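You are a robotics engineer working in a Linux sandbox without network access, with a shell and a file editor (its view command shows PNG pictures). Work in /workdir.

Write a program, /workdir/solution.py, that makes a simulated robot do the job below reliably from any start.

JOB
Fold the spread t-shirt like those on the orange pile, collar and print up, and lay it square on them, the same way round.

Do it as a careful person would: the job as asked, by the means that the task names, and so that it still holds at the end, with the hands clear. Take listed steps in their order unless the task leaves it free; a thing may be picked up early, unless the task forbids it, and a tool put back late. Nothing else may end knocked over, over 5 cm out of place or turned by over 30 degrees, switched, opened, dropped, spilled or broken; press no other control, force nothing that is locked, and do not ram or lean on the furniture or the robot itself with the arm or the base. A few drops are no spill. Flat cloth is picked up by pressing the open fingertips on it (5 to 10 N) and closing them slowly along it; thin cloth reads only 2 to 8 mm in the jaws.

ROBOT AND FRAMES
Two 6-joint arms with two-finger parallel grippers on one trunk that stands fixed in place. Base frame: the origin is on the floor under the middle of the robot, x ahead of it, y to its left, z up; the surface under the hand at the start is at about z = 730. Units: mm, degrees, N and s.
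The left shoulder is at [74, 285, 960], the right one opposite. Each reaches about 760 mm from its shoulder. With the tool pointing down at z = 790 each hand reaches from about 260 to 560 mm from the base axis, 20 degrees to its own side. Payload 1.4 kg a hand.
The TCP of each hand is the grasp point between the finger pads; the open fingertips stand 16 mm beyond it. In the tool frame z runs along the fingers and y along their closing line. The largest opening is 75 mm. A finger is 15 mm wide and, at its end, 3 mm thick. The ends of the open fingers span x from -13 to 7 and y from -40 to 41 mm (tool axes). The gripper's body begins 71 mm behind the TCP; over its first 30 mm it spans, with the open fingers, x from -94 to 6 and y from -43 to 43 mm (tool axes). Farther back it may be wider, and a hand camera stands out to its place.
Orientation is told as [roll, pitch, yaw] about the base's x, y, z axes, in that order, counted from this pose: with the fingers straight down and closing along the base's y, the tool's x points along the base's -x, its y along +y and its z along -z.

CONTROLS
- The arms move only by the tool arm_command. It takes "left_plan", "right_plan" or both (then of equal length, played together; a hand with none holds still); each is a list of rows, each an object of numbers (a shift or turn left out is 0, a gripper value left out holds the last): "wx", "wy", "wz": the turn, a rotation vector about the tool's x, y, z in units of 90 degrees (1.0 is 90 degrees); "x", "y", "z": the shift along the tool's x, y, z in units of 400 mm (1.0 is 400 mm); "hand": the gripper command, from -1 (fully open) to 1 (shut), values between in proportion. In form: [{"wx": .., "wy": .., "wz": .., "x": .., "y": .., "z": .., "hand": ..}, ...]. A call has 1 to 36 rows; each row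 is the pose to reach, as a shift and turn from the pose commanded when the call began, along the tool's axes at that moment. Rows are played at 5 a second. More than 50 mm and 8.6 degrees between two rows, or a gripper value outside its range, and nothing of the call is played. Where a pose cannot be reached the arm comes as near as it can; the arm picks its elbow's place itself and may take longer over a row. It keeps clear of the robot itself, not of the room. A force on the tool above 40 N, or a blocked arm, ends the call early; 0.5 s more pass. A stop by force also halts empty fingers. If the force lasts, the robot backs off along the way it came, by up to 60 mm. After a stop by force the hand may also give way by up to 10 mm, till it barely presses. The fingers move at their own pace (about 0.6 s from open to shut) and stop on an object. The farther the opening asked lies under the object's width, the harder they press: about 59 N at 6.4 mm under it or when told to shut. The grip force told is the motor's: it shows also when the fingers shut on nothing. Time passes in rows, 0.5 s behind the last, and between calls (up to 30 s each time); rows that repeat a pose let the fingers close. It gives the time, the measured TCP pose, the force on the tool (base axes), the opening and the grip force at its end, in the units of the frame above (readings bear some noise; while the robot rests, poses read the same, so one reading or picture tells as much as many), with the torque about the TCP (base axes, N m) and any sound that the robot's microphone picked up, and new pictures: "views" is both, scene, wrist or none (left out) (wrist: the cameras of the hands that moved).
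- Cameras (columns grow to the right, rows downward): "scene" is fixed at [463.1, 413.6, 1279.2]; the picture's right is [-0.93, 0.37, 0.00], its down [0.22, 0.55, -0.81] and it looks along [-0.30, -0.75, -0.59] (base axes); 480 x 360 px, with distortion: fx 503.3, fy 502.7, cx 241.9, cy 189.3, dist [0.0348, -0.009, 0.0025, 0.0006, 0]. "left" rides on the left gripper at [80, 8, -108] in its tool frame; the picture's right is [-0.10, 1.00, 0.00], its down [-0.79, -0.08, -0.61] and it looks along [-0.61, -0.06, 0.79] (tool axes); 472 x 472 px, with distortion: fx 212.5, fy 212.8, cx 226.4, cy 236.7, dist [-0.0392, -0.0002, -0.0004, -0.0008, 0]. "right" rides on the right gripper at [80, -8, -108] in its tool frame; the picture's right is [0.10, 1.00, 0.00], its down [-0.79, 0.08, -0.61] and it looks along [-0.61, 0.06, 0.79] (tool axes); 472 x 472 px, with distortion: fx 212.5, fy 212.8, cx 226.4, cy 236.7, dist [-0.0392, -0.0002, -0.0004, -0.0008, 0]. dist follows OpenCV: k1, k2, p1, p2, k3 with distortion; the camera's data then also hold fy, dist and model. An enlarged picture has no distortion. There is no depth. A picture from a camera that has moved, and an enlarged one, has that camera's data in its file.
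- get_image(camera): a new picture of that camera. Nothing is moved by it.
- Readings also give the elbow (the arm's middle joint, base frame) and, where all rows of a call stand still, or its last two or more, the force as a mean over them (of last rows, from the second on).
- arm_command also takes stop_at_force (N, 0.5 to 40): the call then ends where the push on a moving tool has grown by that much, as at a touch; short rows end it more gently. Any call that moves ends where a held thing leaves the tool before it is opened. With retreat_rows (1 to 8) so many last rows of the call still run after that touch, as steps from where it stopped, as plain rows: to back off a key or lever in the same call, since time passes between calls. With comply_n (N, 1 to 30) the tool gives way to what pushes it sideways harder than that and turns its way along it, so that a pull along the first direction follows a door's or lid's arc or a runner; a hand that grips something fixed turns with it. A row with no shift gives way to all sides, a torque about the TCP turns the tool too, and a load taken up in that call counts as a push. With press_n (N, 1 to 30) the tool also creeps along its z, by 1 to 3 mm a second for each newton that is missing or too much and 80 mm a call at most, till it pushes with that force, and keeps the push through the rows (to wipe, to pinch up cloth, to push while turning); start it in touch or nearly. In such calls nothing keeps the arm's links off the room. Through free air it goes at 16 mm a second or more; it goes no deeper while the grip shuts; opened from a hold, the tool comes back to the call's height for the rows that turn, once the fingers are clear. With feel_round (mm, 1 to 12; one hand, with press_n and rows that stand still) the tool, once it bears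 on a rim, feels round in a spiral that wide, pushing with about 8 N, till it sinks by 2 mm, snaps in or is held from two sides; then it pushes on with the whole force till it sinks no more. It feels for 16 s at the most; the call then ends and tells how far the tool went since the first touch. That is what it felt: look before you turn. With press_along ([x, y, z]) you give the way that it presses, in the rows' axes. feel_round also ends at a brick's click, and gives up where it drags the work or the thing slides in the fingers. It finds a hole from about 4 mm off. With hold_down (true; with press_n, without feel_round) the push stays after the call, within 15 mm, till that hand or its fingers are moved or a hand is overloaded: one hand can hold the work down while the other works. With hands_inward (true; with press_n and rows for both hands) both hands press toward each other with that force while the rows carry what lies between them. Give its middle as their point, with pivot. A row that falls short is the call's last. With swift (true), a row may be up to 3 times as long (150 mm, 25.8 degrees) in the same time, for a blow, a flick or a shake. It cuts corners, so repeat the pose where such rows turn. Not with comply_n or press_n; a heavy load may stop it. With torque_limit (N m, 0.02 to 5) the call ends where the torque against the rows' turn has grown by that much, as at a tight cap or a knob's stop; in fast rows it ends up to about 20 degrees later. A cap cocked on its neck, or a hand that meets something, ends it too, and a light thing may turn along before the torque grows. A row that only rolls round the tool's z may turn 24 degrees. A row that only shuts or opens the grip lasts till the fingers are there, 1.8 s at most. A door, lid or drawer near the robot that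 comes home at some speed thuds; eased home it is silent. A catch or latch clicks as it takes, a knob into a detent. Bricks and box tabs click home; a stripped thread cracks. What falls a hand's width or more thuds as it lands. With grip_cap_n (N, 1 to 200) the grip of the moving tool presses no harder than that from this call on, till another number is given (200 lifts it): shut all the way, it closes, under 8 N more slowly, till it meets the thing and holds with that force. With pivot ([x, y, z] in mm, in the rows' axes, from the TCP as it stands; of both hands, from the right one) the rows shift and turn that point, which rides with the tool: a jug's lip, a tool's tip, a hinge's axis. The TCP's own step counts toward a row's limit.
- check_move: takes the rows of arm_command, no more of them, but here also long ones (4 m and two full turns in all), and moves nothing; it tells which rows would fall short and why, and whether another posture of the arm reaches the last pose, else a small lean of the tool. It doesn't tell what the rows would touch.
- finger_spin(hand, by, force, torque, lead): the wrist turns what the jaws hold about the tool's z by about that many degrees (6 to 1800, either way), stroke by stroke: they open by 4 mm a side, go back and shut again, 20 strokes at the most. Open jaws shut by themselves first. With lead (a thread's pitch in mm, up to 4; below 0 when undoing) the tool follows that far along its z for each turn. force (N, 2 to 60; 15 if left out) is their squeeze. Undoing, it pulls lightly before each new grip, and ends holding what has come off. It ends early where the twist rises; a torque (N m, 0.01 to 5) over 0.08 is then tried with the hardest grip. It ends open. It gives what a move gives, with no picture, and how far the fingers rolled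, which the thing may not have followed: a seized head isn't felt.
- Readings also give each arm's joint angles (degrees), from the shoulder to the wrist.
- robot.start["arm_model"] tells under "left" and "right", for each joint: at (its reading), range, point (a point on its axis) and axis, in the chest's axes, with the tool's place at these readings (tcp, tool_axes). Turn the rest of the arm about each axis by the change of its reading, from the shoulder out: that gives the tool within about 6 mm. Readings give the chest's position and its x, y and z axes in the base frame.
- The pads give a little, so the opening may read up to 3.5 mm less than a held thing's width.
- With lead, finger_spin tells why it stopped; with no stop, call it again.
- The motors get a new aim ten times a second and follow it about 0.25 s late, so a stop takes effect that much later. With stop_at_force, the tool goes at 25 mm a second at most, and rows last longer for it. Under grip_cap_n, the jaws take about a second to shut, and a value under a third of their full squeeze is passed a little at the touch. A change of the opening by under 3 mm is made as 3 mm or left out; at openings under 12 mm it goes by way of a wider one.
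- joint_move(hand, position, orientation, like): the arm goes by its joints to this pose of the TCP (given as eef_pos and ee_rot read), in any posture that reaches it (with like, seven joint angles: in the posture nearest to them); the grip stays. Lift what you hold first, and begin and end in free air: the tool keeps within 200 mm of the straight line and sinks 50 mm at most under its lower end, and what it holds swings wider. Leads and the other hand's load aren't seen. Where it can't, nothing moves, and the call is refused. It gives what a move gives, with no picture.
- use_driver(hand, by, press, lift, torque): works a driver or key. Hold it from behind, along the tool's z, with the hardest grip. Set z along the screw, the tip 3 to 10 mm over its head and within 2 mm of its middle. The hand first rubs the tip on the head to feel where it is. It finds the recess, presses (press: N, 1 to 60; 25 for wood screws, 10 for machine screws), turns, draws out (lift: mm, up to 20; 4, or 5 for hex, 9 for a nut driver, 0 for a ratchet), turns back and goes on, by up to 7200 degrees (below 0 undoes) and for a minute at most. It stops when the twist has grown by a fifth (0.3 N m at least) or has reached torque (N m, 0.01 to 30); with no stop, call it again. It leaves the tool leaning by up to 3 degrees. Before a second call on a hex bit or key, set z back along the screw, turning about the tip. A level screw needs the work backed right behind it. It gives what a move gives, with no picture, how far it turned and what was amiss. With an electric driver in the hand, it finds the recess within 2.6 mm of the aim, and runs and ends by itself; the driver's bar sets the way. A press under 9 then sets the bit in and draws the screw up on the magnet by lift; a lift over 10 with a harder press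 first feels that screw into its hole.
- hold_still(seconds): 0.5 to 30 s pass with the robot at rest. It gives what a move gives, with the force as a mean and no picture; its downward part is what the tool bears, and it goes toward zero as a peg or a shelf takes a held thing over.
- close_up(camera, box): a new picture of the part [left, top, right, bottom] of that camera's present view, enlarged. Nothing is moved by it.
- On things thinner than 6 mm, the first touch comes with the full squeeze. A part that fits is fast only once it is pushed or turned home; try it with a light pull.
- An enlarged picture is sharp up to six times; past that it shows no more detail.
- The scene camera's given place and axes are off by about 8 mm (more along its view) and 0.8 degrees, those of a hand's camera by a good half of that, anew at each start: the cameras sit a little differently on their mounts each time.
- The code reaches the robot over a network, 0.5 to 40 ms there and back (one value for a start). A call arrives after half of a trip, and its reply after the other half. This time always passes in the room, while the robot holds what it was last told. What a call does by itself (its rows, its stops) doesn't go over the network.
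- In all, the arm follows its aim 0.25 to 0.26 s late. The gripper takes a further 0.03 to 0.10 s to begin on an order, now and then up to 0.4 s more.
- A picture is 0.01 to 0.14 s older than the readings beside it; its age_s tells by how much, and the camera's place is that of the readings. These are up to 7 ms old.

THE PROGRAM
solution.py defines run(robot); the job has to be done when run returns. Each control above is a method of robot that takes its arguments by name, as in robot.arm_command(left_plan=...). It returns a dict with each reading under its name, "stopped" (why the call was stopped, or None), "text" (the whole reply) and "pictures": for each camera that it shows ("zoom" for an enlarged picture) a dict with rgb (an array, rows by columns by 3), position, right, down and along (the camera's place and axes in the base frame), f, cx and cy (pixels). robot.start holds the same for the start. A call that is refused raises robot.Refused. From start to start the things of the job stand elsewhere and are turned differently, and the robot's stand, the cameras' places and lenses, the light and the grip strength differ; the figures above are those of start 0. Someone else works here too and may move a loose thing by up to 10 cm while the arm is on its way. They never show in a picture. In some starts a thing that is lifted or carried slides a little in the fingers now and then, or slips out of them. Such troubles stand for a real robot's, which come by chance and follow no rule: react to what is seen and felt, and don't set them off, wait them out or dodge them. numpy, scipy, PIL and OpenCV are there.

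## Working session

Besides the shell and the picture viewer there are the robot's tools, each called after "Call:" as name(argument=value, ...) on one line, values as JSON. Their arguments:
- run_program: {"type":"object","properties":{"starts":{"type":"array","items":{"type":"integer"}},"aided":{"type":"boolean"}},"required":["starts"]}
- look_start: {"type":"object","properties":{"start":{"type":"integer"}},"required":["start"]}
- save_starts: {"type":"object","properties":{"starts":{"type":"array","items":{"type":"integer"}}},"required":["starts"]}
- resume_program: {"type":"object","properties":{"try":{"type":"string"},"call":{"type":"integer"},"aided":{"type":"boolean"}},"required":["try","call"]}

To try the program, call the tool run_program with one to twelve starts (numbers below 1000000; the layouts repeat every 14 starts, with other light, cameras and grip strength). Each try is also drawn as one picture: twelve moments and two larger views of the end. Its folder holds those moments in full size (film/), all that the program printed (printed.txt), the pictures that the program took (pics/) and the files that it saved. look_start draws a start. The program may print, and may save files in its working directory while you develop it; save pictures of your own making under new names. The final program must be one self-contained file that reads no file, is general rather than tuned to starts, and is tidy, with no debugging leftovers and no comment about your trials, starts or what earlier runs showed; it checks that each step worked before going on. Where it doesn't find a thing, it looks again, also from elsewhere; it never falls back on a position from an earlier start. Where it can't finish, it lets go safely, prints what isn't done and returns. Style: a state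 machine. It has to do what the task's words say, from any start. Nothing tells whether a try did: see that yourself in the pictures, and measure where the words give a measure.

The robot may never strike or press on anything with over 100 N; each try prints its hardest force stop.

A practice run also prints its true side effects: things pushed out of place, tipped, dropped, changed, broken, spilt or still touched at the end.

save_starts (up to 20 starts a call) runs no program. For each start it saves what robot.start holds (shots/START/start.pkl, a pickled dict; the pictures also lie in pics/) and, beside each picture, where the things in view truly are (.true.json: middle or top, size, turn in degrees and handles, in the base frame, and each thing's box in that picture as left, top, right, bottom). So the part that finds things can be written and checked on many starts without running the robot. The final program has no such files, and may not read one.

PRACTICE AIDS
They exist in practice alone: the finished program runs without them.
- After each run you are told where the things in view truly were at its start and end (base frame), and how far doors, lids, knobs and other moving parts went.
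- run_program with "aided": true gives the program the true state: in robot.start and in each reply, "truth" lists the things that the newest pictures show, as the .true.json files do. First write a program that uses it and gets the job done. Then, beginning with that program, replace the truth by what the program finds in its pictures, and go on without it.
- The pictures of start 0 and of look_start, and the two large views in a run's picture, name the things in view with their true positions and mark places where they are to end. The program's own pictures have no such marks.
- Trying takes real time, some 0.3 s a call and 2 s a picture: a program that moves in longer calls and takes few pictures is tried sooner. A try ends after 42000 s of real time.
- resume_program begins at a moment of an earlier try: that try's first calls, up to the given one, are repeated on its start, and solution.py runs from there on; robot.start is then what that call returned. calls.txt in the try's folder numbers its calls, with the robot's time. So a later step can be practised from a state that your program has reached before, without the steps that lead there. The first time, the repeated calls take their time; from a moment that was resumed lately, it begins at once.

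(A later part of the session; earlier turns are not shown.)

```bash
cd /workdir; cat p1_head.py p2_arm.py
```

```text
"""Fold a spread t-shirt and lay it on the pile of folded ones.

The shirt lies print up.  The steps, each checked in the hand cameras' pictures:

  survey   find the shirt and the pile; calibrate both arms on the shirt's outline
  shift    slide the shirt under a fingertip until both hands can reach one fold line
  flip     lift it by that line and lay it down crosswise, print down, that side folded in
  side     fold the other side in
  halve    fold the hem up to the shoulders
  carry    lift it by that fold and lay it on the pile, print up
  inspect  compare it with the pile, and set it right if need be

Units are mm and degrees.  On the shirt, u runs from the collar to the hem and v across.
"""
from collections import namedtuple

import cv2
import numpy as np
from scipy.spatial.transform import Rotation

SIDES = ("left", "right")
UP = np.array([0.0, 0.0, 1.0])
TABLE = 730.0
CLOTH = TABLE + 3.0

# Half of the garment's pattern as (u, v), from the back of the neck round to the hem.
PATTERN = np.array([(15, 0), (10.6, 32.6), (0, 50.2), (11, 61.3), (48.7, 151), (89.3, 224),
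                    (103.7, 238), (184.7, 187), (165.8, 149), (400, 148)])
LENGTH, HALF_BODY = PATTERN[-1]


class Trouble(Exception):
    """A step cannot be carried out."""


# ---------------------------------------------------------------- geometry

def unit(v):
    return v / np.linalg.norm(v)


def cross(a, b):
    return np.array([a[1] * b[2] - a[2] * b[1], a[2] * b[0] - a[0] * b[2], a[0] * b[1] - a[1] * b[0]])


def wrap(degrees):
    return (degrees + 180.0) % 360.0 - 180.0


def heading(degrees):
    return np.array([np.cos(np.radians(degrees)), np.sin(np.radians(degrees))])


def bearing(v):
    return np.degrees(np.arctan2(v[1], v[0]))


def turn(vector):
    """Rotation matrix of a rotation vector in degrees."""
    return cv2.Rodrigues(np.radians(np.asarray(vector, float)))[0]


def turn_of(matrix):
    return Rotation.from_matrix(matrix).as_rotvec(degrees=True)


def tool(yaw, tilt=0.0, roll=0.0):
    """Tool axes: fingers down, rolled about the finger's width, tilted about the closing line, yawed."""
    return turn([0, 0, yaw]) @ turn([0, -tilt, 0]) @ turn([roll, 0, 0]) @ np.diag([-1.0, 1.0, -1.0])


def at(xy, z):
    return np.array([xy[0], xy[1], z], float)


def place(pose, uv):
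    """Base-frame xy of points given in the frame (x, y, direction of u)."""
    c, s = heading(pose[2])
    return np.asarray(uv, float) @ np.array([[c, s], [-s, c]]) + pose[:2]


def local(pose, xy):
    c, s = heading(pose[2])
    return (np.asarray(xy, float) - pose[:2]) @ np.array([[c, -s], [s, c]])


# ---------------------------------------------------------------- arms

JOINTS = [0, 1, 3, 4, 5, 6]
FINGERTIP = np.array([-3.0, 0.0, 16.0])
CAMERA = np.array([85.0, 0.0, -112.0])
SIGHT = unit(np.array([-0.2, 0.0, 1.0]))  # the middle of what a hand camera sees past the fingers
SHELF = np.array([(-500, -440, 0), (150, 440, 850)], float)  # the robot's own stand
FOOT_RADIUS = 45.0
FRICTION_LAG = np.array([0.3, 1.1, 0.8, 0.9, 0.75, 0.9])  # degrees by which each joint trails its command
COMPLIANCE = np.array([0.65, 0.65, 0.65, 1.7, 3.0, 3.0])  # degrees by which each joint yields to 1 N m
HAND_BALLS = np.array([(0, 0, 0, 12), (-12, 0, -40, 25), (-45, 0, -85, 50), (-45, 45, -70, 38), (-45, -45, -70, 38),
                       (-44, 0, -125, 35), (10, 0, -124, 10), (45, 0, -118, 10), (*CAMERA, 24)], float)


class Arm:
    """One arm: closed-form kinematics, its calibration, and the pose it was last told."""

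    def __init__(self, side, start):
        self.side = side
        model = start["arm_model"][side]
        chest, axes = np.array(start["chest position"]), np.array(start["chest axes"]).T
        points = np.array(model["point"])[JOINTS] @ axes.T + chest
        lines = np.array(model["axis"])[JOINTS] @ axes.T
        tcp, R = axes @ model["tcp"] + chest, axes @ np.array(model["tool_axes"]).T
        wrist = points[5] + lines[5] * ((points[4] - points[5]) @ lines[5])
        self.base = points[0]
        self.shoulder = np.linalg.norm((points[1] - points[0])[:2]), points[1][2]
        self.links = [np.linalg.norm(b - a) for a, b in zip(points[1:4], (points[2], points[3], wrist))]
        self.wrist = R.T @ (wrist - tcp)
        angles, _, own = self.posture(tcp, R)
        sign = np.sign((own * lines).sum(1))
        ends = sign[:, None] * (np.array(model["range"])[JOINTS] - np.array(model["at"])[JOINTS, None])
        self.limits = np.sort(ends, axis=1) + angles[:, None]
        self.error = np.zeros(12)  # six joint offsets, then the camera mount's turn and shift
        self.lag = np.zeros(6)
        self.read(start)
        self.told = self.goal = self.reading

    def posture(self, p, R):
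        """Joint angles, points and axes for a tool pose; out of reach, the arm is straight."""
        upper, fore, neck = self.links
        wrist, z = p + R @ self.wrist, R[:, 2]
        out = unit(at(wrist - self.base, 0))
        across = cross(UP, out)
        drop = unit(z - across * (z @ across))
        shoulder = at(self.base + out * self.shoulder[0], self.shoulder[1])
        end = wrist - neck * drop
        span = np.linalg.norm(end - shoulder)
        bend = np.arccos(np.clip((span ** 2 - upper ** 2 - fore ** 2) / (2 * upper * fore), -1, 1))
        first = (np.arctan2((end - shoulder) @ out, (end - shoulder)[2])
                 - np.arctan2(fore * np.sin(bend), upper + fore * np.cos(bend)))
        elbow = shoulder + upper * (np.sin(first) * out + np.cos(first) * UP)
        swing = cross(across, drop)
        angles = wrap(np.degrees([np.arctan2(out[1], out[0]), first, bend,
                                  np.arctan2(drop @ out, drop[2]) - first - bend,
                                  np.arctan2(cross(drop, z) @ swing, drop @ z),
                                  np.arctan2(cross(swing, R[:, 0]) @ z, swing @ R[:, 0])]))
        return (angles, np.array([self.base, shoulder, elbow, end, wrist, wrist]),
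                np.array([UP, across, across, across, swing, z]))

    def clears(self, p, R):
        """True if the pose keeps the hand off the robot's stand and off the foot of its own arm."""
        centres = p + HAND_BALLS[:, :3] @ R.T
        stand = np.linalg.norm(centres - np.clip(centres, *SHELF), axis=1)
        foot = np.linalg.norm((centres - self.base)[:, :2], axis=1) - FOOT_RADIUS
        return bool(np.all(np.minimum(stand, foot) > HAND_BALLS[:, 3] + 10))

    def reaches(self, p, R):
        """True if the pose is clear and leaves room at every joint."""
        angles = self.posture(p, R)[0]
        return bool(self.clears(p, R) and angles[2] > 30 and np.all(angles > self.limits[:, 0] + 7)
                    and np.all(angles < self.limits[:, 1] - 7))

    def leanings(self, p, R):
        axis = cross(unit(at(p - self.base, 0)), UP)
        return (turn(axis * lean) @ R for lean in sorted(range(-40, 70, 2), key=abs))

    def touching(self, tip, yaw, most=46, roll=0.0, least=-30):
        """The most upright pose with the fingertips at tip and room above it, or None."""
        for tilt in sorted(range(least, most + 1, 2), key=abs):
            R = tool(yaw, 0, roll) @ turn([0, -tilt, 0])
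            p = tip - R @ FINGERTIP + UP * 10 * abs(R[2, 0])
            if all(self.reaches(p + UP * lift, R) for lift in (-25, 0, 60)):
                return p, R
        return None

    def holding(self, tip, R):
        """The pose with the fingertips at tip, leaned from R in the arm's plane no more than it takes."""
        for leaned in self.leanings(tip, R):
            if self.reaches(tip - leaned @ FINGERTIP, leaned):
                return tip - leaned @ FINGERTIP, leaned
        raise Trouble(f"the {self.side} hand cannot reach {np.round(tip)}")

    def viewing(self, point, yaw, distance):
        """A pose from which the hand's camera has the point in plain view."""
        for R in self.leanings(point, tool(yaw)):
            p = point - R @ (SIGHT * distance + CAMERA)
            if self.reaches(p, R):
                return p, R
        raise Trouble(f"the {self.side} camera cannot be brought over {np.round(point)}")

    def balls(self, p, R):
        """Centres and radii of balls that cover the arm."""
        _, (_, shoulder, elbow, end, wrist, _), axes = self.posture(p, R)
        chain = np.vstack([np.linspace(shoulder, elbow, 5), np.linspace(elbow, end, 7), wrist, wrist + 40 * axes[4]])
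        return (np.vstack([chain, p + HAND_BALLS[:, :3] @ R.T]),
                np.r_[[42] * 5, [35] * 6, 45, 40, 40, HAND_BALLS[:, 3]])

    def twists(self, p, R, point):
        """6 x 6: the turn (degrees) of the tool and the shift of a point on it, per degree of each joint."""
        _, points, axes = self.posture(p, R)
        return np.vstack([axes.T, np.radians(np.cross(axes, point - points)).T])

    def nudged(self, p, R, joints):
        step = self.twists(p, R, p) @ joints
        return p + step[3:], turn(step[:3]) @ R

    def read(self, reply):
        R = Rotation.from_euler("xyz", reply[self.side + "_ee_rot"], degrees=True).as_matrix() @ tool(0)
        self.reading = np.array(reply[self.side + "_eef_pos"], float), R
        self.angles = reply[self.side + "_joint angles"]
        self.opening = reply[self.side + "_opening"]
        self.force = np.array(reply[self.side + "_force"], float)

    @property
    def pose(self):
        """Where the tool truly is."""
        return self.nudged(*self.reading, self.error[:6])

    @property
    def tip(self):
        p, R = self.pose
        return p + R @ FINGERTIP

    def aims(self, poses):
        """What to command for these true poses, allowing for the joints' offsets and friction."""
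        before, result = self.posture(*self.pose)[0], []
        for p, R in poses:
            angles = self.posture(p, R)[0]
            self.lag = np.clip(self.lag + wrap(angles - before), -FRICTION_LAG, FRICTION_LAG)
            result.append(self.nudged(p, R, self.lag - self.error[:6]))
            before = angles
        return result

    def bearing_down(self, pose, force):
        """The command that, instead of this one, pushes the fingertips straight down with this much more force."""
        lever = np.degrees(self.twists(*self.reading, self.reading[0] + self.reading[1] @ FINGERTIP)[5]) / 1000
        return self.nudged(*pose, -COMPLIANCE * lever * force)

    def row(self, p, R):
        shift = self.told[1].T @ (p - self.told[0]) / 400
        spin = turn_of(self.told[1].T @ R) / 90
        return {key: float(value) for key, value in zip(("x", "y", "z", "wx", "wy", "wz"), (*shift, *spin))}


def gap(arms, poses):
    """The least distance between the two arms in these poses."""
    (a, ra), (b, rb) = (arms[side].balls(*poses[side]) for side in SIDES)
    return (np.linalg.norm(a[:, None] - b, axis=2) - ra[:, None] - rb).min()
```

```bash
cd /workdir; cat p3_vision.py
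```

```text
# ---------------------------------------------------------------- pictures

ARM_SPREAD = np.array([1.0, 1.0, 1.8, 2.5, 2.2, 2.2, 0.6, 0.6, 0.6, 4.0, 4.0, 4.0])
HAND_VIEW_SPREAD = np.array([0.5, 0.5, 0.4, 2.5, 2.5, 2.5])
SCENE_VIEW_SPREAD = np.array([0.7, 0.7, 0.7, 7.0, 7.0, 7.0])
FINGER_OUTLINES = ([(155, 190), (192, 190), (188, 300), (30, 310), (70, 265)],
                   [(268, 190), (305, 190), (385, 265), (420, 310), (268, 300)])
SHUT_FINGER_OUTLINE = [(185, 188), (275, 188), (360, 300), (100, 300)]


class View:
    """One picture: its orange patches, their outlines as rays, and the camera's place."""

    def __init__(self, picture, arm=None):
        self.arm = arm
        self.origin = np.array(picture["position"], float)
        self.axes = np.array([picture["right"], picture["down"], picture["along"]], float).T
        self.lens = np.array([[picture["f"], 0, picture["cx"]],
                              [0, picture.get("fy", picture["f"]), picture["cy"]], [0, 0, 1]])
        self.distortion = np.array(picture.get("dist", np.zeros(5)), float)
        self.rgb = cv2.GaussianBlur(picture["rgb"].astype(np.float32), (0, 0), 0.7)
        self.hidden = np.zeros(self.rgb.shape[:2], np.uint8)
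        self.spread = SCENE_VIEW_SPREAD
        if arm:
            self.spread = HAND_VIEW_SPREAD
            R = arm.reading[1]
            mount = np.block([[R, np.zeros((3, 3))], [np.zeros((3, 3)), R]])
            self.coupling = np.hstack([arm.twists(*arm.reading, self.origin), mount])
            self.hidden[298:] = 1
            for outline in FINGER_OUTLINES if arm.opening > 70 else [SHUT_FINGER_OUTLINE]:
                cv2.fillPoly(self.hidden, [np.array(outline)], 1)
            if 15 < arm.opening <= 70:
                cv2.fillPoly(self.hidden, [cv2.convexHull(np.vstack(FINGER_OUTLINES))], 1)
        orange = self.orange()
        contours = [c for c in cv2.findContours(orange, cv2.RETR_EXTERNAL, cv2.CHAIN_APPROX_NONE)[0]
                    if cv2.contourArea(c) > 200]
        self.cloth = cv2.drawContours(np.zeros_like(orange), contours, -1, 1, -1)
        self.printed = cv2.erode(self.cloth, np.ones((7, 7), np.uint8)) & (1 - orange)
        self.edge = self.rays(np.vstack([np.zeros((0, 2))] + [self.refine(c[:, 0]) for c in contours])[::3])

    def orange(self):
        """The pixels that are much warmer than the grey table; glare pales the cloth, so bright ones need less."""
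        red, green, blue = np.moveaxis(self.rgb, 2, 0)
        warmth = (red - blue) / (red + green + blue + 12)
        grey = (warmth < 0.14) & (red + green + blue > 200) & (self.hidden == 0)
        cast = np.median(warmth[grey]) if grey.sum() > 500 else 0.0
        least = cast + np.interp(red, [40, 100, 190, 235], [0.25, 0.19, 0.165, 0.125])
        found = (warmth > least) & (red > 1.08 * green) & (self.hidden == 0)
        return cv2.morphologyEx(found.astype(np.uint8), cv2.MORPH_OPEN, np.ones((3, 3), np.uint8))

    def refine(self, contour):
        """Sub-pixel points where the cloth borders on the table."""
        along = (np.roll(contour, -3, 0) - np.roll(contour, 3, 0)).astype(float)
        normal = along[:, ::-1] * [-1, 1] / (np.linalg.norm(along, axis=1)[:, None] + 1e-9)
        steps = np.arange(-4, 4.1, 0.5)
        grid = (contour[:, None] + normal[:, None] * steps[:, None]).astype(np.float32)
        profile = cv2.remap(self.rgb, grid[..., 0], grid[..., 1], cv2.INTER_LINEAR)
        inner, outer = profile[:, :3].mean(1), profile[:, -2:].mean(1)
        cast = (outer[:, 0] + 3) / (outer[:, 2] + 3)
        tint = profile[..., 0] - np.clip(cast, 0.6, 1.6)[:, None] * profile[..., 2]
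        high, low = tint[:, :3].mean(1), tint[:, -2:].mean(1)
        share = np.clip((tint - low[:, None]) / np.maximum(high - low, 1)[:, None], 0, 1)
        offset = steps[0] - 0.25 + 0.5 * share.sum(1)
        fringe = cv2.dilate(np.pad(self.hidden, 1, constant_values=1), np.ones((9, 9), np.uint8))[1:-1, 1:-1]
        good = ((high - low > 15) & (cast < 1.6) & (np.abs(offset) < 2.5) & (outer.sum(1) > 0.4 * inner.sum(1))
                & (fringe[contour[:, 1], contour[:, 0]] == 0))
        return (contour + normal * offset[:, None])[good]

    def rays(self, pixels):
        if len(pixels) == 0:
            return np.zeros((0, 3))
        flat = cv2.undistortPoints(np.asarray(pixels, float).reshape(-1, 1, 2), self.lens, self.distortion)[:, 0]
        return np.c_[flat, np.ones(len(flat))]

    def error(self):
        return self.coupling @ self.arm.error if self.arm else np.zeros(6)

    def camera(self, error=None):
        error = self.error() if error is None else error
        return self.origin + error[3:], turn(error[:3]) @ self.axes

    def ground(self, rays, z, error=None):
        """Where rays meet the level z."""
        origin, axes = self.camera(error)
        d = rays @ axes.T
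        return origin[:2] + d[:, :2] * ((z - origin[2]) / np.minimum(d[:, 2:], -0.02))

    def pixels(self, xy, z):
        """Where points on the level z appear; far off the picture if they are out of view."""
        origin, axes = self.camera()
        d = (np.concatenate([xy, np.full_like(xy[..., :1], z)], axis=-1) - origin) @ axes
        flat = d[..., :2] / np.maximum(d[..., 2:], 1.0)
        r2 = (flat ** 2).sum(-1, keepdims=True)
        k1, k2 = self.distortion[:2]
        pixel = flat * (1 + k1 * r2 + k2 * r2 ** 2) * self.lens.diagonal()[:2] + self.lens[:2, 2]
        pixel[(r2[..., 0] > 3.5) | (d[..., 2] < 1)] = -9
        return pixel.astype(np.float32)

    def sample(self, image, xy, z):
        """The image's values at a grid of points on the level z, and which of them are in sight."""
        pixel = self.pixels(xy, z)
        return tuple(cv2.remap(layer, pixel[..., 0], pixel[..., 1], cv2.INTER_NEAREST)
                     for layer in (image, 1 - self.hidden))

    def evidence(self, xy, z):
        """1 where the grid shows cloth, -1 where it shows something else, 0 where it is hidden."""
        cloth, seen = self.sample(self.cloth, xy, z)
        return (2.0 * cloth - 1) * seen

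    def ignore(self, polygon, z):
        """Forget the cloth that lies within or close to a polygon."""
        rows, columns = np.nonzero(self.cloth)
        near = depth_in(polygon, self.ground(self.rays(np.c_[columns, rows]), z)) > -20
        self.cloth[rows[near], columns[near]] = 0
        self.hidden[rows[near], columns[near]] = 1
        self.edge = self.edge[depth_in(polygon, self.ground(self.edge, z)) <= -20]

    def keep_edges(self, polygon, z):
        """Forget the outline points that lie outside a polygon."""
        self.edge = self.edge[depth_in(polygon, self.ground(self.edge, z)) > 0]

    def border(self, point, outward, z):
        """How far beyond a point the cloth ends in this direction, or None if that is not in sight."""
        steps = np.arange(-45, 45, 0.5)
        seen = self.evidence(grid(np.r_[point, bearing(outward)], steps, np.array([-6.0, 0.0, 6.0])), z).mean(1)
        ends = [i for i in range(10, len(steps) - 16) if seen[i - 10:i].min() > 0 and seen[i + 3:i + 16].max() < 0
                and seen[i] <= 0]
        return min(steps[ends], key=abs) if ends else None

    def ink(self, centre, z, radius=80.0):
        """The middle of the print that lies near a point, or None."""
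        xy = grid(np.r_[centre, 0], *[np.arange(-radius, radius, 1.5)] * 2)
        found = (self.sample(self.printed, xy, z)[0] > 0) & (np.linalg.norm(xy - centre, axis=2) < radius)
        return xy[found].mean(0) if found.sum() > 60 else None


def depth_in(polygon, points):
    """How far inside a polygon each point lies; negative outside."""
    outline = polygon.astype(np.float32)
    return np.array([cv2.pointPolygonTest(outline, (float(x), float(y)), True) for x, y in points])


def grid(pose, us, vs):
    return place(pose, np.stack(np.meshgrid(us, vs, indexing="ij"), axis=-1))


def nearest_on(polygon, points):
    """For each point: the nearest side, the place along it, that side's normal and the distance."""
    sides = np.roll(polygon, -1, 0) - polygon
    share = np.clip(((points[:, None] - polygon) * sides).sum(2) / ((sides ** 2).sum(1) + 1e-9), 0, 1)
    away = points[:, None] - polygon - share[..., None] * sides
    side = (away ** 2).sum(2).argmin(1)
    every = np.arange(len(points))
    away = away[every, side]
    distance = np.linalg.norm(away, axis=1)
    return side, share[every, side][:, None], away / (distance[:, None] + 1e-9), distance


def fit(shape, guess, spread, views, learn=False, rough=12.0):
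    """Fit shape(parameters) -> (polygon, z) to the outlines in the views.

    Each camera may be a little off; with learn, the arms' calibration is fitted too.  Returns
    the parameters, the calibration and each view's share of outline points that agree.
    """
    n = len(guess)
    arms = sorted({view.arm for view in views if view.arm and learn}, key=lambda arm: arm.side)
    column = {arm: n + 6 * len(views) + 12 * k for k, arm in enumerate(arms)}
    prior = np.concatenate([guess, np.zeros(6 * len(views) + 12 * len(arms))])
    weight = np.concatenate([spread] + [view.spread for view in views] + [ARM_SPREAD] * len(arms)) ** -2.0
    x = prior.copy()
    for arm in arms:
        x[column[arm]:column[arm] + 12] = arm.error
    for scale in np.r_[np.geomspace(rough, 1.0, 9), 1.0, 1.0]:
        polygon, z = shape(x[:n])
        moved = [shape(x[:n] + 0.01 * step) for step in np.eye(n)]
        normal_matrix, slope, agree = np.diag(weight), weight * (x - prior), []
        for k, view in enumerate(views):
            own = slice(n + 6 * k, n + 6 * k + 6)
            shared = slice(column[view.arm], column[view.arm] + 12) if view.arm in column else None
            error = x[own] + (view.coupling @ x[shared] if shared else view.error())
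            points = view.ground(view.edge, z, error)
            side, share, normal, distance = nearest_on(polygon, points)
            origin = view.camera(error)[0]
            ray = np.c_[points - origin[:2], np.full(len(points), z - origin[2])]
            lean = (ray[:, :2] * normal).sum(1) / ray[:, 2]
            plane = np.c_[normal, -lean]
            per_pixel = np.linalg.norm(ray, axis=1) * np.linalg.norm(plane, axis=1) / view.lens[0, 0]
            J = np.zeros((len(points), len(x)))
            J[:, own] = np.c_[np.radians(np.cross(ray, plane)), plane]
            if shared:
                J[:, shared] = J[:, own] @ view.coupling
            for i, (other, other_z) in enumerate(moved):
                change = (other - polygon) / 0.01
                change = change[side] * (1 - share) + change[(side + 1) % len(polygon)] * share
                J[:, i] = lean * (other_z - z) / 0.01 - (change * normal).sum(1)
            near = distance < 25 + 4 * scale
            noise = np.hypot(per_pixel, 0.8)
            w = near / (1 + (distance / noise / scale) ** 2) / (noise * max(1.5, scale)) ** 2
            normal_matrix += J.T @ (J * w[:, None])
            slope += J.T @ (w * distance)
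            agree.append(np.sum(distance < 2.5 * noise) / max(near.sum(), 15))
        x -= np.linalg.solve(normal_matrix, slope)
    return x[:n], {arm: x[column[arm]:column[arm] + 12] for arm in arms}, np.array(agree)


def likeness(views, polygon, z, reach=np.inf):
    """How well an outline parts cloth from table in a band along it, within reach of the cameras: 1 at best."""
    low, high = polygon.min(0) - 40, polygon.max(0) + 40
    xy = grid(np.zeros(3), np.arange(low[0], high[0], 7.0), np.arange(low[1], high[1], 7.0))
    depth = depth_in(polygon, xy.reshape(-1, 2)).reshape(xy.shape[:2])
    wanted = np.sign(depth) * ((np.abs(depth) > 10) & (np.abs(depth) < 40))
    votes = np.array([wanted * view.evidence(xy, z) * (np.linalg.norm(xy - view.origin[:2], axis=2) < reach)
                      for view in views])
    return float(np.mean([(side * votes).sum() / max(np.abs(side * votes).sum(), 1) for side in (wanted > 0, wanted < 0)]))


def mirrored(half, other=None):
    other = half if other is None else other
    return np.vstack([half, other[:0:-1] * [1, -1]])


def folded_half(top, bottom):
    """Half the pattern with its side folded in along a line from v = top (u = 0) to v = bottom (hem)."""
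    u = np.interp(top + (bottom - top) * 0.06, PATTERN[2:7, 1], PATTERN[2:7, 0])
    return np.vstack([PATTERN[:4], [(u, top + (bottom - top) * u / LENGTH), (LENGTH, bottom)]])


def spread_shape(p):
    return place(p, mirrored(PATTERN)), CLOTH


def flipped_shape(p):
    """The shirt with the side at negative v folded in."""
    return place(p, mirrored(PATTERN, folded_half(p[3], p[4]))), CLOTH + 1


def strip_shape(p):
    return place(p, mirrored(folded_half(p[5], p[6]), folded_half(p[3], p[4]))), CLOTH + 4


def folded_shape(p):
    """A shirt folded in two: its pose, then its length, its width and the height of its outline."""
    half = np.vstack([folded_half(p[4] / 2, p[4] / 2)[:-1], (p[3], p[4] / 2)])
    return place(p, mirrored(half)), p[5]


def search(views, outline, z, angles, cell=8.0):
    """The pose at which an outline best covers the cloth in the views, and how well (1 at best)."""
    xs, ys = np.arange(0, 950, cell), np.arange(-850, 850, cell)
    seen = sum(view.evidence(grid(np.zeros(3), xs, ys), z) for view in views)
    seen = np.clip(seen, -1, 1).astype(np.float32)
    centre, size, best = outline.mean(0), int(340 / cell), (-np.inf, None)
    for angle in angles:
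        corners = place(np.array([0, 0, angle]), outline - centre) / cell + size
        inside = cv2.fillPoly(np.zeros((2 * size + 1,) * 2, np.uint8), [np.round(corners[:, ::-1]).astype(np.int32)], 1)
        ring = cv2.dilate(inside, np.ones((9, 9), np.uint8)) - inside
        kernel = inside.astype(np.float32) - ring
        score = cv2.filter2D(seen, -1, kernel / np.abs(kernel).sum(), borderType=cv2.BORDER_CONSTANT)
        i, j = np.unravel_index(score.argmax(), score.shape)
        if score[i, j] > best[0]:
            best = score[i, j], np.r_[place(np.array([xs[i], ys[j], angle]), -centre), angle]
    return best[1], best[0]
```

```bash
cd /workdir; cat p4_motion.py
```

```text
# ---------------------------------------------------------------- motion

OPEN, SHUT = 75.0, 0.0
HOVER = 85.0
PINCH_FORCE = 7.0
PARK = {"left": (np.array([310.0, 430.0, 990.0]), tool(0, 5)), "right": (np.array([310.0, -430.0, 990.0]), tool(0, 5))}


def raised(pose, lift):
    return pose[0] + UP * lift, pose[1]


def subdivide(starts, routes, step, spin):
    """Rows through the routes' poses, the same number for each hand, none longer than step and spin."""
    paths, last = {side: [] for side in routes}, dict(starts)
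    for poses in zip(*routes.values()):
        legs = {side: (p - last[side][0], turn_of(last[side][1].T @ R)) for side, (p, R) in zip(routes, poses)}
        count = max(max(np.linalg.norm(shift) / step, np.linalg.norm(w) / spin) for shift, w in legs.values())
        for side, (shift, w) in legs.items():
            p, R = last[side]
            shares = np.linspace(0, 1, max(1, int(np.ceil(count))) + 1)[1:]
            paths[side] += [(p + shift * share, R @ turn(w * share)) for share in shares]
        last = dict(zip(routes, poses))
    return paths


class Hands:
    """Both arms, moved through true poses in the base frame."""

    def __init__(self, robot):
        self.robot = robot
        self.arms = {side: Arm(side, robot.start) for side in SIDES}

    def views(self, reply):
        return [View(picture, self.arms.get(name)) for name, picture in reply["pictures"].items()]

    def look(self, *cameras):
        return [view for camera in cameras for view in self.views(self.robot.get_image(camera=camera))]

    def send(self, paths, openings=None):
        """Command these poses row by row; an opening is one width or a width for each row."""
        count = len(next(iter(paths.values())))
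        for first in range(0, count, 36):
            plans = {side: [self.arms[side].row(*pose) for pose in path[first:first + 36]]
                     for side, path in paths.items()}
            for side, opening in (openings or {}).items():
                for row, width in zip(plans[side], np.broadcast_to(opening, count)[first:]):
                    row["hand"] = float(1 - 2 * width / OPEN)
            reply = self.robot.arm_command(**{side + "_plan": plan for side, plan in plans.items()})
            for arm in self.arms.values():
                arm.read(reply)
            ended_early = reply["stopped"] or next((key for key in reply if "out of reach" in key), None)
            for side, path in paths.items():
                self.arms[side].told = self.arms[side].reading if ended_early else path[first:first + 36][-1]
            if ended_early:
                for side in paths:
                    self.arms[side].goal = self.arms[side].pose
                raise Trouble(ended_early)

    def move(self, routes, openings=None, step=42.0, spin=7.5, rest=0):
        """Go through each hand's poses in straight lines."""
        paths = subdivide({side: self.arms[side].goal for side in routes}, routes, step, spin)
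        aims = {side: self.arms[side].aims(path + path[-1:] * rest) for side, path in paths.items()}
        for side, route in routes.items():
            self.arms[side].goal = route[-1]
        self.send(subdivide({side: self.arms[side].told for side in routes}, aims, 49.0, 8.4), openings)

    def go(self, poses, openings=None, **pace):
        self.move({side: [pose] for side, pose in poses.items()}, openings, **pace)

    def reset(self):
        """Command each arm, in free air, to where it reads, so that its commanded pose is known exactly."""
        for side, arm in self.arms.items():
            p, R = arm.told = arm.reading
            orientation = Rotation.from_matrix(R @ tool(0).T).as_euler("xyz", degrees=True)
            arm.read(self.robot.joint_move(hand=side, position=p.tolist(), orientation=orientation.tolist(), like=arm.angles))
            arm.goal = arm.pose

    def grip(self, openings):
        self.send({side: [self.arms[side].told] * np.size(width) for side, width in openings.items()}, openings)

    def press(self, poses, force):
        """Come down from above onto these poses and bear on what lies there with about this force."""
        self.go({side: raised(pose, 25) for side, pose in poses.items()}, step=28.0)
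        self.go({side: raised(pose, 12) for side, pose in poses.items()})
        arms = [self.arms[side] for side in poses]
        idle = {arm: np.clip(arm.force[2], -1, 3) for arm in arms}
        aims = {arm.side: arm.aims([raised(poses[arm.side], 3)]) for arm in arms}
        for arm in arms:
            arm.goal = poses[arm.side]
            aims[arm.side].append(arm.bearing_down(aims[arm.side][0], force))
        for _ in range(4):
            self.send(subdivide({arm.side: arm.told for arm in arms}, aims, 12.0, 4.0))
            short = {arm: np.clip(force + idle[arm] - arm.force[2], -4, 4) for arm in arms}
            if max(map(abs, short.values())) < 2.0:
                break
            aims = {arm.side: [arm.bearing_down(arm.told, 0.8 * short[arm])] for arm in arms}
```

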